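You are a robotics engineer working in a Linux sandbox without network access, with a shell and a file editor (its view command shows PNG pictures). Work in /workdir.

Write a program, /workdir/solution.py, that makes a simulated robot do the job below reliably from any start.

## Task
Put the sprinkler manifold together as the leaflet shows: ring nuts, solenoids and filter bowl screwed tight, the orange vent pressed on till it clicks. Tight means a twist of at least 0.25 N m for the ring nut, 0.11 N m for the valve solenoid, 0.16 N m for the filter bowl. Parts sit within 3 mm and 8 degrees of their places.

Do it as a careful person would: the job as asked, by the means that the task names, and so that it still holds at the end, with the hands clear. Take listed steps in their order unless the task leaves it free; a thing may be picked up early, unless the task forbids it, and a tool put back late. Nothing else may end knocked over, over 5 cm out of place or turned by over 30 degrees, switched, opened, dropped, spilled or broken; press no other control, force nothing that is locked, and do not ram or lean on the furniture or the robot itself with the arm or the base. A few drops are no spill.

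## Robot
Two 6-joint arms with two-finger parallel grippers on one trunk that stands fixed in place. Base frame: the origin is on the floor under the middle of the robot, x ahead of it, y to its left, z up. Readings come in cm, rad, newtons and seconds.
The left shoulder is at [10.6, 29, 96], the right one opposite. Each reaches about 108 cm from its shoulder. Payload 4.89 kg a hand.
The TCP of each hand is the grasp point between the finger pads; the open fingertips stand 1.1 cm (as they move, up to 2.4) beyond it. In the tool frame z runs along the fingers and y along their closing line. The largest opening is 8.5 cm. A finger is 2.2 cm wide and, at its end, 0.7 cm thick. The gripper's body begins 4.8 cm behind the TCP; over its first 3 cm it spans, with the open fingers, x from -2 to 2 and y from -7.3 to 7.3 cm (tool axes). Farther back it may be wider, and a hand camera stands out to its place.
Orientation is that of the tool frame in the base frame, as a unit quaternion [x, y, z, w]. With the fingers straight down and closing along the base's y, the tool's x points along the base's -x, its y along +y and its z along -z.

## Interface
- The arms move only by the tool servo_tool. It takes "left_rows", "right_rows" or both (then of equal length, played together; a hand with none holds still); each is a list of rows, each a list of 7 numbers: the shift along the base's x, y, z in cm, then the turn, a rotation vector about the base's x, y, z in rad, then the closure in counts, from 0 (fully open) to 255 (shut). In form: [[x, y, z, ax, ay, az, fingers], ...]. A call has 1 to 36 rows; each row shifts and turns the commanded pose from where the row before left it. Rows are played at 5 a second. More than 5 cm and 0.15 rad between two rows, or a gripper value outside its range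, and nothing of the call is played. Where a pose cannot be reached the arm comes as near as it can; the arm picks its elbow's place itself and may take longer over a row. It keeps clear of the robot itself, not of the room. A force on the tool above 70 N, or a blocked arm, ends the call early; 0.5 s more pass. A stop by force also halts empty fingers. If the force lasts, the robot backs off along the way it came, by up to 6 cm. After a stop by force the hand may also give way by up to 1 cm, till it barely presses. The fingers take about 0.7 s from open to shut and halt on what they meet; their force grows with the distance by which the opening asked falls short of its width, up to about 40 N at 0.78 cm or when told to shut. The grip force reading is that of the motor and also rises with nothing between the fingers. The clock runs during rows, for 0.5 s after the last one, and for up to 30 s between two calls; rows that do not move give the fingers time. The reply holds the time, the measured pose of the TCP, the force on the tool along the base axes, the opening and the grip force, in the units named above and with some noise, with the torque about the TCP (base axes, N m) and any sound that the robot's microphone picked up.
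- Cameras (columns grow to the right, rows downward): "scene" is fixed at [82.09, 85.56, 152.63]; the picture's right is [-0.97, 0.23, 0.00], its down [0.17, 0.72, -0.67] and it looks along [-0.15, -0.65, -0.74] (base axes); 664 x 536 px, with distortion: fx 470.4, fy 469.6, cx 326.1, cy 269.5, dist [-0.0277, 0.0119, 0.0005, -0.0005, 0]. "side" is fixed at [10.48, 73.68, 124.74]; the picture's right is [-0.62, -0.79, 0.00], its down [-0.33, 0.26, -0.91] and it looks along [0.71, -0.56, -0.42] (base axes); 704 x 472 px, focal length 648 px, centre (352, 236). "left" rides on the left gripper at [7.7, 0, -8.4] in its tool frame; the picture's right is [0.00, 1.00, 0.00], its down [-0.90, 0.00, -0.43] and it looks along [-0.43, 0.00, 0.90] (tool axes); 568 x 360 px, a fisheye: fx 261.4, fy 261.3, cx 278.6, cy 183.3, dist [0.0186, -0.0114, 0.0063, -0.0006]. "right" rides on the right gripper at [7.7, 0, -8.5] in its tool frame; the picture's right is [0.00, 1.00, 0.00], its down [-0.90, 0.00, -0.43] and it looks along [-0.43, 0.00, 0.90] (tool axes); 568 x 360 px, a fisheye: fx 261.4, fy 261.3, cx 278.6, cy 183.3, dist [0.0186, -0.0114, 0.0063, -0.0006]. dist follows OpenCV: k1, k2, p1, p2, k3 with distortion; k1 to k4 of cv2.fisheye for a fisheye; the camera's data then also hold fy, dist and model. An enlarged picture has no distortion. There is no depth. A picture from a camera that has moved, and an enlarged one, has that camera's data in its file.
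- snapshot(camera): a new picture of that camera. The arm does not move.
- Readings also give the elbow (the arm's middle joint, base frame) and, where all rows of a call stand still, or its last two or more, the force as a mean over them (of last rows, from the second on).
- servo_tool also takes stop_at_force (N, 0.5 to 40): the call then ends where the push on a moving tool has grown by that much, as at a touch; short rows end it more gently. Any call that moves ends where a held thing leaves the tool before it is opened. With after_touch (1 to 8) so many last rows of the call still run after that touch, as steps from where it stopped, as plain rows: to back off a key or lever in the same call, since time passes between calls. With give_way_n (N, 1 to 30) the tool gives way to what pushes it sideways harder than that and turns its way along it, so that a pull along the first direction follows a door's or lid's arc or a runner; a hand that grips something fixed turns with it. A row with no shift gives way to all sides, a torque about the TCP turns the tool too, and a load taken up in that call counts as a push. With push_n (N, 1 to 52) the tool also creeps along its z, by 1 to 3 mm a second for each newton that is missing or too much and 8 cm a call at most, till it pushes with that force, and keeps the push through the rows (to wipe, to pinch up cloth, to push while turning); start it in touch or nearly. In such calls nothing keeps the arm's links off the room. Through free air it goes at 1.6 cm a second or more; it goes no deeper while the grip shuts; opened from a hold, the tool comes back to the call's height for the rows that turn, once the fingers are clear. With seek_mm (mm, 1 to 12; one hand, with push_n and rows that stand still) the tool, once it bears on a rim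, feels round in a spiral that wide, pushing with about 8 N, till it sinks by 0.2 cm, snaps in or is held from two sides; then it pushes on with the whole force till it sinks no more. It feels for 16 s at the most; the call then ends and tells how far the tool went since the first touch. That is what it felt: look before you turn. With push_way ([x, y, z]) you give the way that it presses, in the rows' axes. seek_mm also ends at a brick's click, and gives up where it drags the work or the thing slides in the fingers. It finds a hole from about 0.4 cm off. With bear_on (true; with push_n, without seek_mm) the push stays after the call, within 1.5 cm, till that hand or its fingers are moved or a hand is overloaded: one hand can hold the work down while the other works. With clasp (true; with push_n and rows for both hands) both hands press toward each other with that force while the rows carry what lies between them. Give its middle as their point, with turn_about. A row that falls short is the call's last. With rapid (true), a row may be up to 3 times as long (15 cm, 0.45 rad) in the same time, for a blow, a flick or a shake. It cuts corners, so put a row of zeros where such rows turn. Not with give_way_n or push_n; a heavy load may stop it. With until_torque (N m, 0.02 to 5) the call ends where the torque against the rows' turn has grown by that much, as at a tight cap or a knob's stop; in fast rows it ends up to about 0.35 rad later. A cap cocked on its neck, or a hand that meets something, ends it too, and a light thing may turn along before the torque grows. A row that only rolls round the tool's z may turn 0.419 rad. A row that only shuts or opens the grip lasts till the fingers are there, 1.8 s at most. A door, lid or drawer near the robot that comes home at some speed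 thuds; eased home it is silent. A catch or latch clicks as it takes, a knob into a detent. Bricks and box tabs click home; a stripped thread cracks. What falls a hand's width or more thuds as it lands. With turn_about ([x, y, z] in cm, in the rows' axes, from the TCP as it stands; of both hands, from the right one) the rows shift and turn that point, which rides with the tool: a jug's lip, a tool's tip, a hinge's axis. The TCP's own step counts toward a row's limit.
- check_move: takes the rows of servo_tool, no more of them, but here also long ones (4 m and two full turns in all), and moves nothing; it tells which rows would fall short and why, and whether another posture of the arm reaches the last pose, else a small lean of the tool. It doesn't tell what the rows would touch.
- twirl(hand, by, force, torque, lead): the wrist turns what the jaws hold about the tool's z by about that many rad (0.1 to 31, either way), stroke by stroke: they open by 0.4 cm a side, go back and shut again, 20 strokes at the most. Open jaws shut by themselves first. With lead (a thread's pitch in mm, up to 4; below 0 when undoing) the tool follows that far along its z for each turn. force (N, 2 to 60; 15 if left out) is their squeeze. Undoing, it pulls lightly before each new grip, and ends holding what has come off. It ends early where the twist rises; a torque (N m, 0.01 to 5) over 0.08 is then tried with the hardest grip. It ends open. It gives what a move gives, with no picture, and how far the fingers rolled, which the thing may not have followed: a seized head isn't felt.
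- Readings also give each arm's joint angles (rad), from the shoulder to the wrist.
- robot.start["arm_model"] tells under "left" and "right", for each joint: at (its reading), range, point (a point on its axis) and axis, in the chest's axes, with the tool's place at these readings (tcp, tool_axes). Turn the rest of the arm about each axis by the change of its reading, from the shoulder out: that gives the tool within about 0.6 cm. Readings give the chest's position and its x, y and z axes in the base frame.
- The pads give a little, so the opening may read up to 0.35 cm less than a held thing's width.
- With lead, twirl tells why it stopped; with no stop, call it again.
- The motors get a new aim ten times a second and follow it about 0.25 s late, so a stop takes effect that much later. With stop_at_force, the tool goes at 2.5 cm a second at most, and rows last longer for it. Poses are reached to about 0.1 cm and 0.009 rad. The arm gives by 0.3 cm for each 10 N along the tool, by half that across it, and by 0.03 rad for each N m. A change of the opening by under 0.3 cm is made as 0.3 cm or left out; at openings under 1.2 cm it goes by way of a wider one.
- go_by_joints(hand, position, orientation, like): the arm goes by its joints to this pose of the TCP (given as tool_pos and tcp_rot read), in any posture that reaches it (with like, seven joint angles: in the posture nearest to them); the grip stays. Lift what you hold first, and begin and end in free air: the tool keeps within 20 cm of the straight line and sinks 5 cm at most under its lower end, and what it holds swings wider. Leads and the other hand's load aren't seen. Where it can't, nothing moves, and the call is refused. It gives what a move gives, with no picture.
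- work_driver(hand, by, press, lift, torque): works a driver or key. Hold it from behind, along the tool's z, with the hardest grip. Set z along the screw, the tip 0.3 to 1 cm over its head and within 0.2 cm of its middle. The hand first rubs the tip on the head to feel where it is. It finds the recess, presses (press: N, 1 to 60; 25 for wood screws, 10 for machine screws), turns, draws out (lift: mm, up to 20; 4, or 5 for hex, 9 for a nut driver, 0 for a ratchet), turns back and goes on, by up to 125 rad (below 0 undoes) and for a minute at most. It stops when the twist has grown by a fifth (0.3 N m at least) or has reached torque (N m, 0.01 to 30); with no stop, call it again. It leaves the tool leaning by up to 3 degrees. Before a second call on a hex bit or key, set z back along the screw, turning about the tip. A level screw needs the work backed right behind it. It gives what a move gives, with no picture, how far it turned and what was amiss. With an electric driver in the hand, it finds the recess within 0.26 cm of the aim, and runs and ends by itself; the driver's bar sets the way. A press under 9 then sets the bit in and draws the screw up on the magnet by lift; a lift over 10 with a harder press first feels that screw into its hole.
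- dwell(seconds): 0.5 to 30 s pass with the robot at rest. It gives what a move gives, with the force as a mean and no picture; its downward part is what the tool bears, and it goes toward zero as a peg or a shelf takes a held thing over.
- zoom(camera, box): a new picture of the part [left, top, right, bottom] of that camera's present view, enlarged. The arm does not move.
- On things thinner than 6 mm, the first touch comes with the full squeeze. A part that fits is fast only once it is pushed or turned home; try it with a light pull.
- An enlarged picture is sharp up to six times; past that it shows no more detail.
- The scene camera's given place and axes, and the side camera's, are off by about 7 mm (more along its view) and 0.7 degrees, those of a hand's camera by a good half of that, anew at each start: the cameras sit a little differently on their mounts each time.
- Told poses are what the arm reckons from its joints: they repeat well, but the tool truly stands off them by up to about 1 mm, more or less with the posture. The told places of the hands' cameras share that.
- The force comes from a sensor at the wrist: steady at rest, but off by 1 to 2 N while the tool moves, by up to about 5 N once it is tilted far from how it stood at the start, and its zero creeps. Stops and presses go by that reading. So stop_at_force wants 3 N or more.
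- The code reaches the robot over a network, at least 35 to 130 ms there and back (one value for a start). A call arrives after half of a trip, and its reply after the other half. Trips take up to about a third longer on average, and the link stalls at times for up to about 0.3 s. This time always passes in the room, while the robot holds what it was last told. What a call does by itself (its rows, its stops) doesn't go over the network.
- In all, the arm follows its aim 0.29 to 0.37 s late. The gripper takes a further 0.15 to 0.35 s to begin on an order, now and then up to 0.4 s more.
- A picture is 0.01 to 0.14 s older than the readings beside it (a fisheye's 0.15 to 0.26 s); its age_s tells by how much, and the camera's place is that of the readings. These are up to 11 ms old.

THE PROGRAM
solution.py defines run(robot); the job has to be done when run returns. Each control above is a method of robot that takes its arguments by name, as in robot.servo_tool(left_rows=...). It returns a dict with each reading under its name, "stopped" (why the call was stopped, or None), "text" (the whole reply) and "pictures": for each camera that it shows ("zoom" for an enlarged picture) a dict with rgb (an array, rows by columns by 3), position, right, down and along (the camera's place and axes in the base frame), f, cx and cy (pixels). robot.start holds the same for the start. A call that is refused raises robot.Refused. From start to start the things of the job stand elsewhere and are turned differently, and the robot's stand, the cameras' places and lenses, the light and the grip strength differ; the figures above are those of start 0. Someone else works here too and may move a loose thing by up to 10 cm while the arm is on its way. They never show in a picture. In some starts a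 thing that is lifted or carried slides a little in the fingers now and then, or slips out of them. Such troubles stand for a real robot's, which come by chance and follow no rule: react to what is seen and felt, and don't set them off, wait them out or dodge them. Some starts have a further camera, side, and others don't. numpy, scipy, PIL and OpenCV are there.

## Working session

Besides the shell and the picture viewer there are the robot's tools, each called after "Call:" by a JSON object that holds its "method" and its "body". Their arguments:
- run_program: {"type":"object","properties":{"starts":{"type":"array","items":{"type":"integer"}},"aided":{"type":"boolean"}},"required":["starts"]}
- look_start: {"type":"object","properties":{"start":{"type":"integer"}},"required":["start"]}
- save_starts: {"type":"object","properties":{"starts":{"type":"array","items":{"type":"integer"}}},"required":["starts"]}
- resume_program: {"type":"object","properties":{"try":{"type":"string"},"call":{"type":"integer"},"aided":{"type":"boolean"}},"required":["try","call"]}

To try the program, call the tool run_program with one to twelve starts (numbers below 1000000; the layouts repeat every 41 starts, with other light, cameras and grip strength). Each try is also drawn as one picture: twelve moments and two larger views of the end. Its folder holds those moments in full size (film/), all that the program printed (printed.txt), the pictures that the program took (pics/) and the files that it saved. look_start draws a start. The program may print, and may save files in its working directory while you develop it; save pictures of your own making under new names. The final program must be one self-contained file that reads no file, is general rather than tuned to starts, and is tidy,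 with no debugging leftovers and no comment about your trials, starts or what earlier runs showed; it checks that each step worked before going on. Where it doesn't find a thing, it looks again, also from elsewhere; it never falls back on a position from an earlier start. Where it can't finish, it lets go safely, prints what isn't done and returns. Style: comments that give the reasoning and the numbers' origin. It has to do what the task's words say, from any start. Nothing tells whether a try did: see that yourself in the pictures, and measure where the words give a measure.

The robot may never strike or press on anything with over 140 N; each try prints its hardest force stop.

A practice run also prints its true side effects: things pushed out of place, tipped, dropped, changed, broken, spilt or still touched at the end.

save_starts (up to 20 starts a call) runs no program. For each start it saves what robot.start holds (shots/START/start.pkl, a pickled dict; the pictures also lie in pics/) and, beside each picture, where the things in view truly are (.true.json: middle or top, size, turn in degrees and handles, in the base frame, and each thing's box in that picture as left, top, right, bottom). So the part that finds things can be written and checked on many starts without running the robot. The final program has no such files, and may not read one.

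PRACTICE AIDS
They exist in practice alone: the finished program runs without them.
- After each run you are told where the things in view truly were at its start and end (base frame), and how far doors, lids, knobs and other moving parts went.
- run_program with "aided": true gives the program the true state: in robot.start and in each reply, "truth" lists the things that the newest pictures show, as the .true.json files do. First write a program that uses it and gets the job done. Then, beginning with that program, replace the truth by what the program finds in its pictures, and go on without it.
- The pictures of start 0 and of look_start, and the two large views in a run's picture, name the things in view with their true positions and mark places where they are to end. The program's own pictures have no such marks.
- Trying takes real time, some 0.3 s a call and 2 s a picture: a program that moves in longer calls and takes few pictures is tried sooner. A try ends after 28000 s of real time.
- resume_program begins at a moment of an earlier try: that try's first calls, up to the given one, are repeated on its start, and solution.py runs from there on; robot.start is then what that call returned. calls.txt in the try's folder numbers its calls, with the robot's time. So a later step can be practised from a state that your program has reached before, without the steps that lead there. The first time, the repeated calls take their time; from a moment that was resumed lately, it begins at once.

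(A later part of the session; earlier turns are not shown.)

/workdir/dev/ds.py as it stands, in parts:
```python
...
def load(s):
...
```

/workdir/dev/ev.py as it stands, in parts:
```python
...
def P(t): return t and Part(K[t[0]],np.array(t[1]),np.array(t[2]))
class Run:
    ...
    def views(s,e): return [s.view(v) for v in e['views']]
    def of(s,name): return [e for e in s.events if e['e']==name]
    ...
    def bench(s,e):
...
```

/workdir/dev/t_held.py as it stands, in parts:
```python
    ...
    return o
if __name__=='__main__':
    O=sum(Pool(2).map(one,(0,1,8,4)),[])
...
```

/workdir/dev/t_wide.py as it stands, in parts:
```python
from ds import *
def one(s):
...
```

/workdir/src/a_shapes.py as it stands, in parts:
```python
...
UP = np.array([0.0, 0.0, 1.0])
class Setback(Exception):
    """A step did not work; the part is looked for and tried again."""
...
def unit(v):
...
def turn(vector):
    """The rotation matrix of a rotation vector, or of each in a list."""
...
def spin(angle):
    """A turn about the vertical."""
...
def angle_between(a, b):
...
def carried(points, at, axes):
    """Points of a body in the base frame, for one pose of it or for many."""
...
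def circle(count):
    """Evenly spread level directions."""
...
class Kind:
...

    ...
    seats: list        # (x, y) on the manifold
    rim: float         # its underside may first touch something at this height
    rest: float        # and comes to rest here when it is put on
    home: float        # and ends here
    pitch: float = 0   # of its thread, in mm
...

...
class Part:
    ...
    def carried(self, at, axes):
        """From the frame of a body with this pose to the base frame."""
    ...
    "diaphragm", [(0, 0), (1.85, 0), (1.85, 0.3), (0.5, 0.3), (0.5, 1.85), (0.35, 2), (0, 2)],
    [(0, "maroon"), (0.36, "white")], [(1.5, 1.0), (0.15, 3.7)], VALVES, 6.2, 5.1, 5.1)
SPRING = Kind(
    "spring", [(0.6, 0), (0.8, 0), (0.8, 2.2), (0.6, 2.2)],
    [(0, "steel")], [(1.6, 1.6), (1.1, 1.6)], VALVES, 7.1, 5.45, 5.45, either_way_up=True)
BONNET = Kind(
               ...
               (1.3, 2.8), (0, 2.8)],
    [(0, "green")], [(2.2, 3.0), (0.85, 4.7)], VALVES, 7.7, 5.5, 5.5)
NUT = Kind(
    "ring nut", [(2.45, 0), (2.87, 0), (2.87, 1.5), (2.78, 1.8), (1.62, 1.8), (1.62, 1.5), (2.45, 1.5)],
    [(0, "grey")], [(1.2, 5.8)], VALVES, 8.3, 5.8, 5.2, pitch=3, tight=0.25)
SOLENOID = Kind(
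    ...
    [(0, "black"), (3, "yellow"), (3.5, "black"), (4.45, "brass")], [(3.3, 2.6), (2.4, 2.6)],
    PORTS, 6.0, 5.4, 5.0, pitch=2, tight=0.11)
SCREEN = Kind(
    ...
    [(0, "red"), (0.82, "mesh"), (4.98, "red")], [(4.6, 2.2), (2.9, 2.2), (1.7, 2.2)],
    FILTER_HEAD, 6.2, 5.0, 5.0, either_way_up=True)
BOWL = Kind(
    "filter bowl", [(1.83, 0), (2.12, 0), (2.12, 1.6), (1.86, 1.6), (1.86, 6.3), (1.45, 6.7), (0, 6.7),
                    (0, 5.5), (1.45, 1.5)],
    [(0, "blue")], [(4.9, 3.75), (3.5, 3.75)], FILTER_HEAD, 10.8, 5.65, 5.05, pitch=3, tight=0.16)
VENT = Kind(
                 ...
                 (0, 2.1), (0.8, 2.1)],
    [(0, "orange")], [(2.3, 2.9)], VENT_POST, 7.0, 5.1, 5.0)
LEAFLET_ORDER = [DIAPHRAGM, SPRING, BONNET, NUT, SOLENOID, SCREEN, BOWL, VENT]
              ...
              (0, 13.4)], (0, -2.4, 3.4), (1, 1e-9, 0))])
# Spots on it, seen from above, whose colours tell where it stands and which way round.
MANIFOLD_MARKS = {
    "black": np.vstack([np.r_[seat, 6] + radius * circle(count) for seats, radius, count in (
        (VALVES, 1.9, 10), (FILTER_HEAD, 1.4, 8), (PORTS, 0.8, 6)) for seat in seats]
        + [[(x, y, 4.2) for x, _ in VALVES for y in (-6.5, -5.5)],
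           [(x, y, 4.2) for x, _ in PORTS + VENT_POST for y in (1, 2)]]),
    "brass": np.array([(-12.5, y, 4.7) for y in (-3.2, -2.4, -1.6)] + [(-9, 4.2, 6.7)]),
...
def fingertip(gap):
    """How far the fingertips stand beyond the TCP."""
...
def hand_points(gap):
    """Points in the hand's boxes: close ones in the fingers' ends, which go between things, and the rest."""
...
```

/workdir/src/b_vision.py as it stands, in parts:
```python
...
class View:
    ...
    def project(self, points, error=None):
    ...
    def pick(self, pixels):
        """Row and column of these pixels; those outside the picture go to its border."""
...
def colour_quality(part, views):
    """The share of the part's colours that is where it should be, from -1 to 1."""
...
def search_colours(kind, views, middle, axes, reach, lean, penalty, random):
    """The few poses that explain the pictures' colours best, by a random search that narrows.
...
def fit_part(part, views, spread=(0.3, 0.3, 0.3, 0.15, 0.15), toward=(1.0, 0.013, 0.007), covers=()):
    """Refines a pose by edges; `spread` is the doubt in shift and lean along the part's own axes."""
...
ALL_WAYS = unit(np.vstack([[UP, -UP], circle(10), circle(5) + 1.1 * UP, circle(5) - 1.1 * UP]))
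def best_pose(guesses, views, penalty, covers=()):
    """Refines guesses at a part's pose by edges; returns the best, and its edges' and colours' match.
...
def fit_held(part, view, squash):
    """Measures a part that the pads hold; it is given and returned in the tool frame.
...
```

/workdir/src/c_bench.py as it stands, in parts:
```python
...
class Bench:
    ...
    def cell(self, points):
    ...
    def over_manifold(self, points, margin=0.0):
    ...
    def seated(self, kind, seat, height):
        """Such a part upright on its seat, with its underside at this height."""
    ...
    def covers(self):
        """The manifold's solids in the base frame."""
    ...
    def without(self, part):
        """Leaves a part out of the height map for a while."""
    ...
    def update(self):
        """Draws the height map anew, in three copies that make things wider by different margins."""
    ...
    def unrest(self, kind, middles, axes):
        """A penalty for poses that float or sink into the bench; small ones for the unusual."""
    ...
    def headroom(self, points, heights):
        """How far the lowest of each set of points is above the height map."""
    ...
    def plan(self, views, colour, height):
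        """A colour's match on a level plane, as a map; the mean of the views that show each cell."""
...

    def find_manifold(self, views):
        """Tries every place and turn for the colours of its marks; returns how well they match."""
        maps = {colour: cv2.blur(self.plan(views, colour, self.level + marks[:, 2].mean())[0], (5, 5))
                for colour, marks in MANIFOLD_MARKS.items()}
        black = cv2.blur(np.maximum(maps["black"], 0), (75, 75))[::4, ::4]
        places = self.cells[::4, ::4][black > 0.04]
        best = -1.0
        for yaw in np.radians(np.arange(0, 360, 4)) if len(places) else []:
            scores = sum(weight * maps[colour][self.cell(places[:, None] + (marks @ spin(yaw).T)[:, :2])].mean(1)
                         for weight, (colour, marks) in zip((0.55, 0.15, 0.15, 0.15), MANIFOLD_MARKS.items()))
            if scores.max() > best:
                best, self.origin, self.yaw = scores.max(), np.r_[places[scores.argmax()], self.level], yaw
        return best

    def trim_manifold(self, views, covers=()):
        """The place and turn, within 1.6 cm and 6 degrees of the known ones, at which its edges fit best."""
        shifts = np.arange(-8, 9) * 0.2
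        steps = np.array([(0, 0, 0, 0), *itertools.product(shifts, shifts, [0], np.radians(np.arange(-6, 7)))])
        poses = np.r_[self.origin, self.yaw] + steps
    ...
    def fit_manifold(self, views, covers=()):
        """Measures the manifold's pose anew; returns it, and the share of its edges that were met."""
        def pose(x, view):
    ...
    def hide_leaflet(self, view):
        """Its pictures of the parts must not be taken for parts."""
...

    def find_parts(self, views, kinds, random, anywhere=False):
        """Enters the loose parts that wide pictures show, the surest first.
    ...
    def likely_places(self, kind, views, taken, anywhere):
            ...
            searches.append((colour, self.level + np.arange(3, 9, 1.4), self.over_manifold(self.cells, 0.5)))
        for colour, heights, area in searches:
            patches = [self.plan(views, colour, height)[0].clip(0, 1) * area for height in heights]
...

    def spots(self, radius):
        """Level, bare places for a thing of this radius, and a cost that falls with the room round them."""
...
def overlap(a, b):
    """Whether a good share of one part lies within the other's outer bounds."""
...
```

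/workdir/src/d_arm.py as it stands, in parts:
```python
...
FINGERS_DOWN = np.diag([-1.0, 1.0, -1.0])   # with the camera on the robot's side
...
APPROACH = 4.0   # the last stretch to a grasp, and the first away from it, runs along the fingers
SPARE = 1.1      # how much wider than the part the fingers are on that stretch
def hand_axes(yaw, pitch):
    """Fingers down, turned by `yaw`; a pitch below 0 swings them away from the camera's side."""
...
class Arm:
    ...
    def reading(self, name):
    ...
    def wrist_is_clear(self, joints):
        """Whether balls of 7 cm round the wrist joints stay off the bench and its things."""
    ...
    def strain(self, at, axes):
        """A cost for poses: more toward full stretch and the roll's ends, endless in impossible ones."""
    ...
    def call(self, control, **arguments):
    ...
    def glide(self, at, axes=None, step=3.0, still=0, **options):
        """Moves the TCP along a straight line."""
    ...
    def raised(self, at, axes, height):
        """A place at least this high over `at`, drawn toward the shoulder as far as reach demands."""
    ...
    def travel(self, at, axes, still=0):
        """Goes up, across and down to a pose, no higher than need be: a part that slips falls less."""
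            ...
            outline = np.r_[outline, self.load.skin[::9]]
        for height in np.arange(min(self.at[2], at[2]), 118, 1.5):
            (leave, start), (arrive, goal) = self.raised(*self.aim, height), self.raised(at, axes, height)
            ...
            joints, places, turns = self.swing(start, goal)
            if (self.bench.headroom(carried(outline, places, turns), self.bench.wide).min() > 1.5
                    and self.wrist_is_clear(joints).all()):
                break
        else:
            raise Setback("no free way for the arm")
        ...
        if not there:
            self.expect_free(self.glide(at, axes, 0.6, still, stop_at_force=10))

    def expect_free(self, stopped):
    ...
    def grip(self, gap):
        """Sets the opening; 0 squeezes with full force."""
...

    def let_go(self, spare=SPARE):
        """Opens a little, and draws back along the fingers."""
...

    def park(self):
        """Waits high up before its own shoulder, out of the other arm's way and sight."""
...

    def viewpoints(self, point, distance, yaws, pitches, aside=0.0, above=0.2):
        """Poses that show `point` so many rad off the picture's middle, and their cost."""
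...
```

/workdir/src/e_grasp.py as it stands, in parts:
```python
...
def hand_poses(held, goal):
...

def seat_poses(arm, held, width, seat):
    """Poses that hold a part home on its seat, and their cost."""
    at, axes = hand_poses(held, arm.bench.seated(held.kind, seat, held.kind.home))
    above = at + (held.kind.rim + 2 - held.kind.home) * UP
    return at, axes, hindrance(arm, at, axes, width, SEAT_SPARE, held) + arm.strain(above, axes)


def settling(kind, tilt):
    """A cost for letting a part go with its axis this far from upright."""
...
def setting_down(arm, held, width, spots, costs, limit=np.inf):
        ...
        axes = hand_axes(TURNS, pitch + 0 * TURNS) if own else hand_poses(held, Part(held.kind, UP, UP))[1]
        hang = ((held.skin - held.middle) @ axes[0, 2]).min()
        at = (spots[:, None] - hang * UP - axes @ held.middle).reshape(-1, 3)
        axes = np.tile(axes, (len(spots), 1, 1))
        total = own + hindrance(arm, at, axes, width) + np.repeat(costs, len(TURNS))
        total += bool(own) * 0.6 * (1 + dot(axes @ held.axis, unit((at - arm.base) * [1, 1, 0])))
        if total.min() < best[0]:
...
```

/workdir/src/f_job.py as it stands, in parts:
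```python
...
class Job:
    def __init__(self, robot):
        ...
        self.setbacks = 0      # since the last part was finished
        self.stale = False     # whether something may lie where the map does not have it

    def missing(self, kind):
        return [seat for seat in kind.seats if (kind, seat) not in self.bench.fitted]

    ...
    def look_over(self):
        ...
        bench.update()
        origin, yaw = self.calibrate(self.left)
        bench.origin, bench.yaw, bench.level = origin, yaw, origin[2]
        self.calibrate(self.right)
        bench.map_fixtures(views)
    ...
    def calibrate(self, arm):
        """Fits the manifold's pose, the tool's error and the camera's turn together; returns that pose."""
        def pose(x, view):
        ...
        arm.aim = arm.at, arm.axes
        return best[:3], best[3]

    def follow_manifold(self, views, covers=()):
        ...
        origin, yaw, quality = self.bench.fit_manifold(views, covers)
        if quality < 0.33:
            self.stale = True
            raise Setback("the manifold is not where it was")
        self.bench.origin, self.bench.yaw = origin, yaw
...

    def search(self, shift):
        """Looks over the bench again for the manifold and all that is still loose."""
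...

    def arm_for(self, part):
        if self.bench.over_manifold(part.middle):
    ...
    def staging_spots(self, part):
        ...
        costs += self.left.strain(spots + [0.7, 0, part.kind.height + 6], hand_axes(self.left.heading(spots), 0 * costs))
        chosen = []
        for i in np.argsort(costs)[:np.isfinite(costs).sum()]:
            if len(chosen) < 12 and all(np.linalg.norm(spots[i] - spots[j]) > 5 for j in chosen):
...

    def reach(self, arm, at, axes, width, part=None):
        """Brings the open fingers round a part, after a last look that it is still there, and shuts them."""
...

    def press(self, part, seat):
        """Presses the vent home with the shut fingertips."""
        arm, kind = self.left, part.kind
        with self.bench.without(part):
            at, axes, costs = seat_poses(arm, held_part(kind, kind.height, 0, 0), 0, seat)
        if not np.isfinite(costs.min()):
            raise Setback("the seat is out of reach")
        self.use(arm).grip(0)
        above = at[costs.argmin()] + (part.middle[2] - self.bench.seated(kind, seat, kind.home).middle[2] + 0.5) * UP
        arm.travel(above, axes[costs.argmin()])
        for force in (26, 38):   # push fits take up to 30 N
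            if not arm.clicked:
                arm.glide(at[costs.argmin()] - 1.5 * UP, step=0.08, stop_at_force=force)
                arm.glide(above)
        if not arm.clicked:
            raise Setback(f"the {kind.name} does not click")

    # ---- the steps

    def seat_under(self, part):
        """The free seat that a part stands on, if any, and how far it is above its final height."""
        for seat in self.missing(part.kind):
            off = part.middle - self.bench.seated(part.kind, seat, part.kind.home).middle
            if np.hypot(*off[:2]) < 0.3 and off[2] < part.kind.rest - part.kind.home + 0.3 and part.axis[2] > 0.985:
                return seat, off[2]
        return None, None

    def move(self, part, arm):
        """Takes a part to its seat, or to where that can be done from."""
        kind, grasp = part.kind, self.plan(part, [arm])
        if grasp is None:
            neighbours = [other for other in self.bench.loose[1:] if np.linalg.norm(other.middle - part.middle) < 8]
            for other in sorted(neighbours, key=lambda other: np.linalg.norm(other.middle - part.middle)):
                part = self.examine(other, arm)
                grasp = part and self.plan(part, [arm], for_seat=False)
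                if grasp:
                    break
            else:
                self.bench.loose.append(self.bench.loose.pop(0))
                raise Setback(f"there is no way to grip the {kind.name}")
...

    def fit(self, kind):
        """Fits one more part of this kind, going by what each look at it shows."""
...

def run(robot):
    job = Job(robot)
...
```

```bash
cd /workdir/dev; cat > t_empty.py <<'EOF'
from ev import *
def one(s):
    R=Run(15,s); o=[]; rnd=np.random.default_rng(0); seen=set()
    for e in R.of('examine'):
        p=P(e['r'][0]); B=R.bench({**e,**e['after']})
        if not B.over_manifold(p.middle): continue
        seat=min(p.kind.seats,key=lambda x:np.linalg.norm(B.seated(p.kind,x,p.kind.home).middle-p.middle))
        if p.middle[2]-B.seated(p.kind,seat,p.kind.home).middle[2]>.28: continue
        B.loose=[q for q in B.loose if not B.over_manifold(q.middle)]; vs=R.views(e); cov0=B.covers()
        B.origin,B.yaw,_=B.fit_manifold(vs,[p.solid]); B.update()
        g=B.seated(p.kind,seat,p.kind.home); q,ee=fit_part(g,vs,(.05,.05,.05,.01,.01),covers=B.covers()); o.append((p.kind.name,1,ee,colour_quality(q,vs),0,0,0))
        B.fitted.append((p.kind,seat)); B.update()
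        for k in LEAFLET_ORDER:
            for x in k.seats:
                before=[(j,x) for j in LEAFLET_ORDER[:LEAFLET_ORDER.index(k)] if x in j.seats]
                if (k,x) in B.fitted or not all(b in B.fitted for b in before): continue
                g=B.seated(k,x,k.home)
                if not all(v.clear[v.pick(v.project(g.middle+d))] for v in vs for d in 1.2*circle(4)): continue
                if sum(a[0]==k.name and not a[1] for a in o)>=4: continue
                G=[B.seated(k,x,h) for h in {k.rest,k.home}]+search_colours(k,vs,g.middle,ALL_WAYS,.8,.45,B.unrest,rnd)
                q,ee,cc=best_pose(G,vs,B.unrest,B.covers()); off=q.middle-g.middle
                q2,e2=fit_part(g,vs,(.05,.05,.05,.01,.01),covers=B.covers())
                o.append((k.name,0,e2,colour_quality(q2,vs),ee,cc,np.linalg.norm(off)+(q.axis[2]<.98)*10*(abs(q.axis[2])<.98 or not k.either_way_up)))
    return o
if __name__=='__main__':
    O=sum(Pool(2).map(one,(0,1,8,4)),[])
    for k in LEAFLET_ORDER:
        print(k.name); print('  there',*[f'({o[2]:.2f} {o[3]:.2f})' for o in O if o[0]==k.name and o[1]]); print('  empty',*[f'({o[2]:.2f} {o[3]:.2f}|{o[4]:.2f} {o[5]:.2f} d{o[6]:.1f})' for o in O if o[0]==k.name and not o[1]][:9])
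EOF
time OMP_NUM_THREADS=1 python3 t_empty.py | sed 's/0\././g'
```

```text
diaphragm
  there (.75 .77) (.69 .75) (.77 .78) (.76 .78) (.88 .78) (.77 .77) (.82 .75) (.71 .76)
  empty
spring
  there (.76 .77) (.62 .60) (.76 .73) (.56 .57) (.69 .71) (.56 .67)
  empty (.33 -.49|.40 .52 d13.7) (.34 -.48|.34 .51 d13.5) (.34 -.45|.36 .51 d14.1) (.36 -.46|.43 .56 d13.4) (.28 -.54|.33 .51 d14.1) (.33 -.46|.40 .22 d13.1) (.22 -.51|.38 .53 d13.4) (.24 -.49|.42 .59 d14.0)
bonnet
  there (.73 .98) (.86 .98) (.88 .99) (.82 .99) (.81 .98) (.89 .97)
  empty (.49 -1.00|.50 -1.00 d.0) (.45 -1.00|.55 -1.00 d.1) (.49 -1.00|.49 -1.00 d.1) (.54 -1.00|.54 -1.00 d.0) (.48 -1.00|.49 -1.00 d.1) (.50 -1.00|.50 -1.00 d.0)
ring nut
  there (.72 .65) (.78 .66) (.82 .66) (.76 .66) (.79 .63) (.83 .62)
  empty (.38 -.64|.30 .33 d14.6) (.36 -.66|.30 .49 d15.0) (.32 -.53|.30 .36 d14.2) (.35 -.50|.30 .09 d13.3) (.36 -.62|.29 .35 d14.6) (.40 -.61|.35 .05 d13.7)
solenoid
  there (.82 .57) (.84 .53) (.79 .60) (.76 .57) (.80 .59) (.81 .54) (.84 .57)
  empty (.15 -.42|.43 .44 d3.1) (.17 -.44|.36 .44 d13.8) (.15 -.42|.37 .37 d3.1) (.14 -.43|.42 .36 d3.1)
filter screen
  there (.89 .47) (.86 .45) (.83 .42)
  empty
filter bowl
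  there (.73 .84) (.78 .84) (.81 .86) (.81 .88) (.83 .83)
  empty (.31 -1.00|.32 -1.00 d.6) (.28 -1.00|.32 -1.00 d.7) (.28 -1.00|.30 -1.00 d.6)
air vent
  there (.45 .92) (.50 .96) (.44 .93) (.47 .96) (.47 .92) (.52 .78)
  empty (.19 -.86|.24 -.86 d.1) (.15 -.90|.22 -.89 d.1) (.15 -.91|.21 -.90 d.1) (.15 -.86|.23 -.86 d.1) (.17 -.89|.20 -.89 d.1) (.17 -.87|.23 -.87 d.1) (.19 -.94|.26 -.93 d.1)
real	1m25.327s
user	2m26.048s
sys	0m0.448s
```

```bash
cd /workdir && python3 - <<'EOF'
def edit(p,pairs):
    s=open(p).read()
    for a,b in pairs:
        if isinstance(a,tuple):
            i=s.index(a[0]); j=s.index(a[1],i) if a[1] else len(s); s=s[:i]+b+s[j:]
        else:
            assert s.count(a)==1,(p,a,s.count(a)); s=s.replace(a,b)
    open(p,'w').write(s)
open('dev/ed.py','w').write('''def edit(p,pairs):
    p='/workdir/'+p; s=open(p).read()
    for a,b in pairs:
        if isinstance(a,tuple):
            i=s.index(a[0]); j=s.index(a[1],i) if a[1] else len(s); s=s[:i]+b+s[j:]
        else:
            assert s.count(a)==1,(p,a,s.count(a)); s=s.replace(a,b)
    open(p,'w').write(s)
''')
edit('src/a_shapes.py',[
("""    rest: float        # and comes to rest here when it is put on
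""","""    ledge: float       # and can catch on nothing lower than this,
    rest: float        # comes to rest here when it is put on,
"""),
("may first touch something at this height","may first touch something at this height,"),
("VALVES, 6.2, 5.1, 5.1)","VALVES, 6.2, 5.9, 5.1, 5.1)"),
("VALVES, 7.1, 5.45, 5.45,","VALVES, 7.1, 6.7, 5.45, 5.45,"),
("VALVES, 7.7, 5.5, 5.5)","VALVES, 7.7, 6.2, 5.5, 5.5)"),
("VALVES, 8.3, 5.8, 5.2,","VALVES, 8.3, 6.5, 5.8, 5.2,"),
("PORTS, 6.0, 5.4, 5.0,","PORTS, 6.0, 5.85, 5.4, 5.0,"),
("FILTER_HEAD, 6.2, 5.0, 5.0,","FILTER_HEAD, 6.2, 6.0, 5.0, 5.0,"),
("FILTER_HEAD, 10.8, 5.65, 5.05,","FILTER_HEAD, 10.8, 6.2, 5.65, 5.05,"),
("VENT_POST, 7.0, 5.1, 5.0)","VENT_POST, 7.0, 6.7, 5.1, 5.0)"),
("""# Spots on it, seen from above,""","""# Where the main pipe can be gripped: (x, y, z) and width.
PIPE_HOLDS = [((x, -2.4, 3.4), 3.2) for x in (-12.7, 12.7)] + [((x, -2.4, 3.4), 2.8) for x in (-4.5, 4.5)]
# Spots on it, seen from above,"""),
])

edit('src/c_bench.py',[
(("    def find_manifold(self","    def trim_manifold"),'''    def find_manifold(self, views):
        """Tries every place and turn for the colours of its marks; returns how well they match."""
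        terms = []
        for weight, (colour, marks) in zip((0.55, 0.15, 0.15, 0.15), MANIFOLD_MARKS.items()):
            for kind, seat in self.fitted:
                marks = marks[np.linalg.norm(marks[:, :2] - seat, axis=1) > kind.radius]
            terms.append((weight, marks, cv2.blur(self.plan(views, colour, self.level + marks[:, 2].mean())[0], (5, 5))))
        black = cv2.blur(np.maximum(terms[0][2], 0), (75, 75))[::4, ::4]
        places = self.cells[::4, ::4][black > 0.04]
        best = -1.0
        for yaw in np.radians(np.arange(0, 360, 4)) if len(places) else []:
            scores = sum(weight * match[self.cell(places[:, None] + (marks @ spin(yaw).T)[:, :2])].mean(1)
                         for weight, marks, match in terms)
            if scores.max() > best:
                best, self.origin, self.yaw = scores.max(), np.r_[places[scores.argmax()], self.level], yaw
        return best

'''),
(("    def find_parts(self","        for colour, heights, area in searches"),'''    def find_parts(self, views, kinds, random):
        """Enters the loose parts that wide pictures show beside the manifold, the surest first.

        Large kinds go first, lest a piece of one be taken for a small part.
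        """
        found = []
        for kind in sorted(kinds, key=lambda kind: -kind.area):
            area = (self.open > 0.8) & ~self.over_manifold(self.cells)
            for part in (part for match, part in found if match > 1):
                area[self.cell(part.skin)] = False
            heights = np.arange(1, kind.height + self.BOARD, 1.4)
            found += self.sightings(kind, views, kind.paint[0][1], heights, area, random)
        # Where two readings take up the same room, the one that explains more stands.
        kept = []
        for match, part in sorted(found, key=lambda entry: -entry[0] * entry[1].kind.area ** 0.3):
            if not self.over_manifold(part.middle) and not any(overlap(part, other) for _, other in kept):
                kept.append((match, part))
        self.loose = [part for _, part in sorted(kept, key=lambda entry: -entry[0])]
        self.update()

    def strays(self, kind, views, random):
        """Guesses at a part that has fallen onto the manifold, which has many of the parts' colours."""
        colour = next(colour for _, colour in kind.paint if colour != "black")
        found = self.sightings(kind, views, colour, np.arange(3, 9, 1.4), self.over_manifold(self.cells, 0.5), random)
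        fitted = [self.seated(other, seat, other.home) for other, seat in self.fitted if other is kind]
        return [part for _, part in sorted(found, key=lambda entry: -entry[0])
                if not any(overlap(part, other) for other in fitted)][:3]

    def sightings(self, kind, views, colour, heights, area, random):
        """(match, part) for the few places where all pictures agree on a small patch of this colour."""
        size, found = np.sqrt(kind.area) / self.CELL, []
'''),
(("        for colour, heights, area in searches","    def spots(self"),'''        patches = [self.plan(views, colour, self.level + height)[0].clip(0, 1) * area for height in heights]
        responses = [cv2.GaussianBlur(patch, (0, 0), 0.3 * size) - cv2.GaussianBlur(patch, (0, 0), 0.9 * size)
                     for patch in patches]
        response, layer = np.max(responses, 0) * area, np.argmax(responses, 0)
        for _ in range(len(kind.seats) + 4):
            peak = np.unravel_index(response.argmax(), response.shape)
            near = np.r_[self.cells[peak], self.level + (heights[layer[peak]] + heights[0] + 1) / 2]
            showing = [view for view in views if view.clear[view.pick(view.project(near))]]
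            if response[peak] > 0.05 and showing:
                part = search_colours(kind, showing, near, ALL_WAYS, 1.2, 0.45, self.unrest, random)[0]
                part, edges = fit_part(part, showing)
                match = edges + colour_quality(part, showing)   # 1 to 1.6 for most parts, 0.5 for a dark one
                if match > 0.45 and edges > 0.3 and self.open[self.cell(part.middle)] > 0.8:
                    found.append((match, part))
            cv2.circle(response, peak[::-1], int(0.9 * size), 0, -1)
        return found

'''),
])

edit('src/d_arm.py',[
("""            if (self.bench.headroom(carried(outline, places, turns), self.bench.wide).min() > 1.5
                    and self.wrist_is_clear(joints).all()):
                break
""","""            swept = carried(outline, places, turns)
            if (self.bench.headroom(swept, self.bench.wide).min() > 1.5 and swept[..., 2].min() > lowest
                    and self.wrist_is_clear(joints).all()):
                break
"""),
("""        for height in np.arange(min(self.at[2], at[2]), 118, 1.5):""",
"""        # Parts may have been moved unseen, so a longer way passes over the tallest of them anywhere.
        far = np.linalg.norm((at - self.at)[:2]) > 6
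        lowest = self.bench.level + self.bench.BOARD + BOWL.height + 0.5 if far else 0
        for height in np.arange(min(self.at[2], at[2]), 118, 1.5):"""),
("""            self.expect_free(self.glide(at, axes, 0.6, still, stop_at_force=10))
""","""            stopped = self.glide(at, axes, 0.6, still, stop_at_force=10)
            if stopped:
                self.glide(arrive)
            self.expect_free(stopped)
"""),
("""    def park(self):""",'''    def twist(self, readings):
        """The mean torque about the vertical, at rest; one reading is 0.03 N m uncertain."""
        values = [self.reading("moment")[2]]
        while len(values) < readings:
            self.call("dwell", seconds=0.5)
            values.append(self.reading("moment")[2])
        return np.mean(values)

    def park(self):'''),
])

edit('src/e_grasp.py',[
(("def seat_poses(","def settling("),'''def seat_poses(arm, held, width, seat):
    """Poses that hold a part home on its seat, and their cost."""
    at, axes = hand_poses(held, arm.bench.seated(held.kind, seat, held.kind.home))
    above = at + (held.kind.rim + 2 - held.kind.home) * UP
    return at, axes, hindrance(arm, at, axes, width, SEAT_SPARE, held) + arm.strain(above, axes)


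'''),
("""        hang = ((held.skin - held.middle) @ axes[0, 2]).min()
        at = (spots[:, None] - hang * UP - axes @ held.middle).reshape(-1, 3)
        axes = np.tile(axes, (len(spots), 1, 1))
        total = own + hindrance(arm, at, axes, width) + np.repeat(costs, len(TURNS))
""","""        # Where the fingertips would touch first, the part has to drop the rest of the way.
        hang = (held.skin @ axes[0, 2]).min()
        drop = max(0, hang + 0.15 - (hand_points(width)[0] @ axes[0, 2]).min())
        at = (spots[:, None] + (drop - hang) * UP - axes @ held.middle * [1, 1, 0]).reshape(-1, 3)
        axes = np.tile(axes, (len(spots), 1, 1))
        total = own + 3 * bool(drop) + 3 * drop + hindrance(arm, at, axes, width) + np.repeat(costs, len(TURNS))
"""),
])

edit('src/f_job.py',[
("""        self.stale = False     # whether something may lie where the map does not have it
""","""        self.stale = False     # whether something may lie where the map does not have it
        self.blocked = []      # spots at which setting a part down has failed
        self.clarity = 0.0     # the share of the manifold's edges that the left camera can make out
"""),
("""        origin, yaw = self.calibrate(self.left)
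        bench.origin, bench.yaw, bench.level = origin, yaw, origin[2]
""","""        bench.origin, bench.yaw, self.clarity = self.calibrate(self.left)
        bench.level = bench.origin[2]
"""),
('''camera's turn together; returns that pose."""''','''camera's turn; returns that pose and its match."""'''),
("        return best[:3], best[3]\n","        return best[:3], best[3], best_quality\n"),
("""        if quality < 0.33:
            self.stale = True
""","""        if quality < 0.75 * self.clarity:   # at a wrong place it is under 0.7 of that, at the right one over 0.85
"""),
(("    def search(self","    def arm_for("),'''    def search(self, kind, shift):
        """Looks over the bench again; returns guesses at where parts of this kind are."""
        bench, views = self.bench, self.wide_views(shift)
        for view in views:
            bench.hide_leaflet(view)
        try:
            self.follow_manifold(views)
        except Setback:
            bench.find_manifold(views)
            self.follow_manifold(views)
        bench.find_parts(views, list(filter(self.missing, LEAFLET_ORDER)), self.random)
        self.stale = False
        # One that has fallen onto the manifold comes first, as it may be in the next one's way.
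        seated = [bench.seated(kind, seat, kind.rest) for seat in self.missing(kind)]
        loose, strays = [part for part in bench.loose if part.kind is kind], bench.strays(kind, views, self.random)
        return seated + (strays + loose if len(loose) < len(seated) else loose + strays)

    def examine(self, guess, arm):
        """Measures a part's pose from close by. Returns None, and forgets it, if it is not there."""
        bench, kind = self.bench, guess.kind
        on_manifold = bench.over_manifold(guess.middle, 1.0)
        views = self.use(arm).look_closely(guess.middle, kind.size + (4.5 if on_manifold else 2.2))
        bench.loose = [other for other in bench.loose if other is not guess]
        covers, guesses = [], [guess]
        if on_manifold:
            self.follow_manifold(views, [guess.solid])
            covers = bench.covers()
            guesses += [bench.seated(kind, seat, height) for seat in self.missing(kind)
                        for height in {kind.rest, kind.home}
                        if np.linalg.norm(bench.on_manifold([*seat, 0])[:2] - guess.middle[:2]) < 3]
        guesses += search_colours(kind, views, guess.middle, ALL_WAYS, 0.8, 0.45, bench.unrest, self.random)
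        part, edges, colours = best_pose(guesses, views, bench.unrest, covers)
        if kind.either_way_up and part.axis[2] < 0:
            part.axis = -part.axis
        # Nothing that it could lean on is thinner than 0.3 cm, so a smaller lean is the fit's error.
        if angle_between(part.axis, UP) * 2 * kind.radius < 0.3:
            part.axis = UP
        # Bits of the manifold pass for a grey or black part with up to 0.43 of its edges.
        found = ((edges > 0.48 or edges + colours > 1.2 or not bench.over_manifold(part.middle))
                 and edges > 0.3 and edges + colours > 0.6 and bench.open[bench.cell(part.middle)] > 0
                 and bench.unrest(kind, part.middle[None], part.axis[None]) < 0.5
                 and not any(other is kind and overlap(part, bench.seated(kind, seat, kind.home))
                             for other, seat in bench.fitted))
        if found:
            bench.loose = [part] + [other for other in bench.loose if not overlap(part, other)]
        bench.update()
        return part if found else None

    def find(self, kind):
        """The next part of this kind, and the arm that has measured it."""
        # If the first is gone it is a hazard in an unknown place, so the search comes at once.
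        known = [] if self.stale else [part for part in self.bench.loose if part.kind is kind][:1]
        searches = (self.search(kind, shift) for shift in self.random.permutation([0, 5, -5]))
        for guess in itertools.chain(known, itertools.chain.from_iterable(searches)):
            arm = self.arm_for(guess)
            part = self.examine(guess, arm)
            if part:
                return part, arm
        raise Setback(f"no {kind.name} is to be seen")

'''),
("""        chosen = []
        for i in np.argsort(costs)""","""        for place in self.blocked:
            costs += 3 * (np.linalg.norm(spots - place, axis=1) < 8)
        chosen = []
        for i in np.argsort(costs)"""),
(("    def reach(self","    def press("),'''    def confirm(self, arm, part):
        """A last look, from just before the grip, that a part is still where it was measured."""
        views = [arm.look(part.middle, part.kind.size + 1)]
        covers = self.bench.covers() if self.bench.over_manifold(part.middle, 1.0) else []
        seen, edges = fit_part(part, views, (0.1, 0.1, 0.1, 0.05, 0.05), covers=covers)
        if edges + colour_quality(seen, views) < 0.45 or np.linalg.norm(seen.middle - part.middle) > 0.5:
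            raise Setback(f"the {part.kind.name} is not where it was")

    def reach(self, arm, at, axes, width, part=None):
        """Brings the open fingers round a thing."""
        arm.width = width
        self.use(arm).grip(width + SPARE)
        arm.travel(at - APPROACH * axes[:, 2], axes, still=3)
        if part:
            self.confirm(arm, part)
        if arm.glide(at, step=0.3, still=2, stop_at_force=5) and np.linalg.norm(arm.at - at) > 0.3:
            arm.let_go()
            raise Setback("the fingers met something on their way")

    def pick_up(self, part, grasp):
        arm = grasp.arm
        self.reach(arm, grasp.at, grasp.axes, grasp.width, part)
        arm.squeeze()
        self.bench.loose.remove(part)
        self.bench.update()
        arm.load = grasp.held
        arm.expect_free(arm.glide(arm.aim[0] + 2 * UP, step=0.4, still=3, stop_at_force=10))
        arm.measure_load()

    def hover(self, arm, goal, on_manifold):
        """Trims the hand's pose till the held part is seen to be at `goal()`."""
        for _ in range(4):
            view = arm.measure_load()
            held = arm.load.carried(arm.at, arm.axes)
            if on_manifold:
                self.follow_manifold([view, arm.look(goal().middle - 2 * UP, 10)], [held.solid])
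            lean = np.cross(held.axis, goal().axis)
            axes = turn(unit(lean) * angle_between(held.axis, goal().axis)) @ arm.axes
            at = goal().middle - axes @ arm.load.middle
            if np.linalg.norm(lean) > 0.3 or not np.isfinite(arm.strain(at[None], axes[None])[0]):
                raise Setback("the part has turned in the fingers")
            close = np.linalg.norm(at - arm.at) < 0.3 and np.linalg.norm(lean) < 0.06
            arm.expect_free(arm.glide(at, axes, 0.5, 0 if close else 3, stop_at_force=8))
            if close:
                return

    def set_down(self, arm):
        """Stands the held part on a free spot, or lays it there."""
        _, at, axes = setting_down(arm, arm.load, arm.width, *self.staging_spots(arm.load.carried(arm.at, arm.axes)))
        if at is None:
            raise Setback("no place to set the part down")
        self.blocked.append(at)
        goal = arm.load.carried(at + 1.3 * UP, axes)
        arm.travel(at + 1.3 * UP, axes, still=3)
        if goal.axis[2] > 0.99:
            self.hover(arm, lambda: goal, False)
        arm.lower(2)
        self.blocked.clear()
        self.bench.loose.insert(0, arm.load.carried(arm.at, arm.axes))
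        self.bench.update()
        arm.let_go()

    def put_on(self, kind):
        """Lowers the part that the left hand holds onto its seat, and lets go."""
        arm, bench, seat = self.left, self.bench, self.missing(kind)[0]

        def short():
            return arm.load.carried(arm.at, arm.axes).middle[2] - bench.seated(kind, seat, kind.rest).middle[2]

        for _ in range(3):
            at, axes, costs = seat_poses(arm, arm.load, arm.width, seat)
            # The grip was chosen to have room; if it is a hair off, the fingers may brush the seat.
            costs = np.minimum(costs, 3 + hindrance(arm, at + 0.3 * UP, axes, arm.width, 0, arm.load))
            if not np.isfinite(costs.min()):
                raise Setback("the part cannot be put on as it is held")
            best = (costs + self.shake(len(costs))).argmin()
            arm.travel(at[best] + (kind.rim + 1.2 - kind.home) * UP, axes[best], still=3)
            self.hover(arm, lambda: bench.seated(kind, seat, kind.rim + 1.2), True)
            arm.lower(short() + 0.4)
            if short() > (kind.ledge - kind.rest) / 2:
                arm.glide(arm.at, still=4, push_n=6, seek_mm=3, push_way=[0, 0, -1])
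                arm.expect_free(None)
            if short() < (kind.ledge - kind.rest) * 0.65:
                bench.loose.insert(0, bench.seated(kind, seat, kind.rest))
                bench.update()
                arm.let_go(SEAT_SPARE)
                return
            arm.expect_free(arm.glide(arm.at + (kind.rim + 1.2 - kind.rest - short()) * UP, step=0.4))
        raise Setback(f"the {kind.name} does not go onto its seat")

    def above_seat(self, part, seat, hold, width, depth):
        """The best pose, fingers straight down, for a part's own height `hold` when it is home."""
        with self.bench.without(part):
            at, axes, costs = seat_poses(self.left, held_part(part.kind, hold, width, depth), width, seat)
        if not np.isfinite(costs.min()):
            raise Setback("the seat cannot be got at")
        best = (costs + self.shake(len(costs))).argmin()
        return at[best], axes[best]

    def screw(self, part, seat, cocked):
        """Runs a thread down and tightens it. One that has jammed short of home is first undone."""
        arm, kind = self.left, part.kind
        hold, width = kind.holds[0]
        at, axes = self.above_seat(part, seat, hold, width, 0.9)
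        self.reach(arm, at + (kind.rest - kind.home) * UP, axes, width, part)
        arm.squeeze()
        arm.glide(arm.at - 0.1 * UP)
        if cocked:
            arm.call("twirl", hand=arm.side, by=-13, force=30, lead=-kind.pitch)
        arm.call("twirl", hand=arm.side, by=15, force=15, torque=0.8 * kind.tight, lead=kind.pitch)   # two turns
        arm.let_go()

        self.reach(arm, at, axes, width)
        zero = arm.twist(4)
        arm.squeeze()
        # Pressing on it keeps the manifold from turning along; the arm gives 0.03 cm for each N.
        arm.glide(arm.aim[0] - 0.03 * 40 * kind.tight * UP, step=0.15)
        # The twist goes well beyond what is asked, and is read at rest, where the sensor is steady.
        twist = 0
        for _ in range(30):
            arm.glide(arm.aim[0], arm.aim[1] @ spin(0.06 if twist < kind.tight else 0.03), still=2)
            twist = arm.twist(1) - zero
            if twist > 1.3 * kind.tight + 0.04:
                twist = arm.twist(4) - zero
                if twist > 1.2 * kind.tight + 0.03:
                    break
        else:
            twist = arm.twist(4) - zero
        arm.let_go()
        if twist < kind.tight + 0.04:
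            raise Setback(f"the {kind.name} turns and does not get tight")

'''),
(("    def press(","    # ---- the steps"),'''    def press(self, part, seat):
        """Presses the vent home with the shut fingertips."""
        arm, kind = self.left, part.kind
        at, axes = self.above_seat(part, seat, kind.height, 0, 0)
        self.use(arm).grip(0)
        above = at + (part.middle[2] - self.bench.seated(kind, seat, kind.home).middle[2] + 0.7) * UP
        arm.travel(above, axes, still=3)
        self.confirm(arm, part)
        for force in (26, 38):   # push fits take up to 30 N
            if not arm.clicked:
                arm.glide(at - 1.5 * UP, step=0.08, stop_at_force=force)
                arm.glide(above)
        if not arm.clicked:
            raise Setback(f"the {kind.name} does not click")

    def beyond_reach(self):
        """How far the farthest free seat is past where the left hand can work straight from above."""
        seats = self.bench.on_manifold([(*seat, 17) for kind in LEAFLET_ORDER for seat in self.missing(kind)])
        return max(np.linalg.norm(self.left.raised(seat, FINGERS_DOWN, 0)[0] - seat) for seat in seats)

    def draw_nearer(self):
        """Slides the manifold toward the robot by its main pipe."""
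        arm, options = self.left, []
        for (point, width), yaw in itertools.product(PIPE_HOLDS, self.bench.yaw + np.array([0, np.pi])):
            at, axes = self.bench.on_manifold(point) + (fingertip(width) - 0.6) * UP, hand_axes(yaw, 0)
            options.append((hindrance(arm, at[None], axes[None], width)[0] + self.shake(None), at, axes, width))
        cost, at, axes, width = min(options, key=lambda option: option[0])
        if not np.isfinite(cost):
            raise Setback("the manifold is out of reach")
        self.reach(arm, at, axes, width)
        arm.squeeze()
        start = arm.at
        arm.glide(start - [self.beyond_reach() + 2, 0, 0], step=0.3, stop_at_force=25)
        self.bench.origin = self.bench.origin + (arm.at - start) * [1, 1, 0]
        self.bench.update()
        self.stale = True   # it may have pushed things aside
        arm.let_go()

'''),
("part.axis[2] > 0.985","part.axis[2] > 0.992"),
(("    def fit(self, kind)","def run(robot)"),'''    def empty(self, arm):
        if arm.load:
            self.set_down(arm)
        elif arm.closure == 255 and arm.gap > 0.3:
            arm.let_go()

    def fit(self, kind):
        """Fits one more part of this kind, going by what each look at it shows."""
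        self.setbacks, fastened = 0, False
        for _ in range(20):
            try:
                for arm in self.arms:
                    self.empty(arm)
                part, arm = self.find(kind)
                seat, above = self.seat_under(part)
                if self.beyond_reach():
                    self.draw_nearer()
                elif seat is None:
                    fastened = False
                    self.move(part, arm)
                elif kind.rest == kind.home or (fastened and above < 0.28):
                    self.bench.loose.remove(part)
                    self.bench.fitted.append((kind, seat))
                    self.bench.update()
                    return True
                else:
                    self.screw(part, seat, fastened) if kind.pitch else self.press(part, seat)
                    fastened = True
            except Setback as setback:
                print(f"{kind.name}: {setback}")
                self.setbacks += 1
                self.stale = True
        return False

    def finish(self):
        """Leaves both hands empty and clear of the bench."""
        for arm in self.arms * 3:
            try:
                self.empty(arm)
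                arm.park()
            except Setback as setback:
                print(setback)


'''),
])
edit('src/d_arm.py',[
("    def let_go(self",'''    def squeeze(self):
        self.grip(0)
        if abs(self.gap - self.width) > 0.4:
            self.let_go()
            raise Setback("the fingers did not close on what they were meant to")

    def let_go(self'''),
("    def viewpoints(self",'''    def measure_load(self):
        """Sees how the part lies in the fingers, in which it may slide; returns the picture."""
        view = self.look(self.load.carried(self.at, self.axes).middle, self.load.kind.size + 1.5)
        part, match = fit_held(self.load, view, min(1, self.gap / self.width))
        if match > 0.3:   # 0.5 to 0.9 where it fits
            self.load = part
        return view

    def viewpoints(self'''),
])
EOF
python3 - <<'EOF'
import pickle,numpy as np
st=pickle.load(open('/workdir/shots/0/start.pkl','rb')); print(np.array(st['arm_model']['left']['range']).round(2).tolist())
EOF
cd dev; sed -i 's/^from ds import \*/from ds import */' t_parts.py; cat t_wide.py; time OMP_NUM_THREADS=1 python3 t_parts.py | cut -c1-170
```

```text
[[-2.97, 2.97], [-1.66, 1.95], [0.0, 0.0], [0.03, 2.86], [-1.15, 4.76], [-2.97, 2.97], [-3.05, 3.05]]
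from ds import *
def one(s):
    d=load(s); B,vs=bench(d); random=np.random.default_rng(0); T=[t for t in d['truth'] if t['name'] in NAME]; t0=time.time()
    B.find_parts(vs,LEAFLET_ORDER,random); o=[]; errs=[]
    for k in LEAFLET_ORDER:
        for i,p in enumerate([p for p in B.loose if p.kind is k]):
            e=min(np.linalg.norm(p.middle-t['centre']) for t in T if NAME[t['name']] is k)
            if e>1.2: o.append(f"false {k.name} #{i} {p.middle[:2].round()}")
            else: errs.append(e)
    for t in T:
        if not any(p.kind is NAME[t['name']] and np.linalg.norm(p.middle-t['centre'])<1.2 for p in B.loose): o.append(f"MISS {t['name']} {t['centre']}")
    h=np.uint8(np.clip((B.heights-72)*25,0,255)); im=cv2.applyColorMap(h,cv2.COLORMAP_TURBO); im[~B.bare]//=2
    P,c=B.spots(1.5)
    for p,x in zip(P,c): cv2.circle(im,tuple(int(v) for v in B.cell(p)[::-1]),1,(255,255,255) if x<0.8 else (150,150,150),-1)
    return f"{s} t{time.time()-t0:.0f} err {np.percentile(errs,[50,100])} "+'; '.join(o),im[::-1,::-1][60:370].copy()
if __name__=='__main__':
    R=Pool(2).map(one,STARTS); print(*[r[0] for r in R],sep='\n'); mont([r[1] for r in R],2,'../tmp/m.png',770)
diaphragm 24 cq [0.63 0.95 0.98] eq [0.75 0.83 0.88] d0 [0.05 0.12] te [1. 2.] t 1.0 err [-0.01  0.    0.15] [0.04 0.03 0.15] 
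     BAD
spring 24 cq [0.41 0.7  0.84] eq [0.63 0.79 0.86] d0 [0.08 0.24] te [2. 8.] t 0.87 err [ 0.03 -0.01 -0.04] [0.05 0.03 0.06] 
     BAD 3:0.1,8/0 15:0.0,8/0 18:0.1,8/0 18:0.1,6/0 22:0.2,6/0 24:0.1,8/0
bonnet 24 cq [0.94 0.97 0.99] eq [0.79 0.94 0.96] d0 [0.08 0.18] te [0. 1.] t 1.24 err [-0.01 -0.    0.06] [0.03 0.03 0.06] 
     BAD
ring nut 24 cq [0.65 0.78 0.85] eq [0.71 0.79 0.84] d0 [0.08 0.17] te [1. 2.] t 1.4 err [ 0.05 -0.   -0.  ] [0.06 0.05 0.02] 
     BAD
solenoid 24 cq [0.52 0.71 0.79] eq [0.49 0.87 0.94] d0 [0.1 0.2] te [0. 9.] t 1.18 err [0.03 0.   0.04] [0.05 0.03 0.04] 
     BAD 18:0.4,99/90
filter screen 12 cq [0.71 0.83 0.92] eq [0.87 0.94 0.97] d0 [0.03 0.1 ] te [0. 0.] t 1.11 err [-0.01 -0.01  0.06] [0.04 0.03 0.06] 
     BAD
filter bowl 12 cq [0.7  0.82 0.88] eq [0.38 0.75 0.85] d0 [0.17 0.36] te [0. 8.] t 1.19 err [0.03 0.01 0.02] [0.05 0.06 0.09] 
     BAD 4:0.5,107/108 18:0.2,104/109 26:0.7,89/81
air vent 12 cq [0.55 0.83 0.99] eq [0.52 0.7  0.76] d0 [0.14 0.28] te [2. 2.] t 1.12 err [-0.01 -0.02  0.11] [0.05 0.05 0.11] 
     BAD
real	1m47.352s
user	3m27.488s
sys	0m2.594s
```

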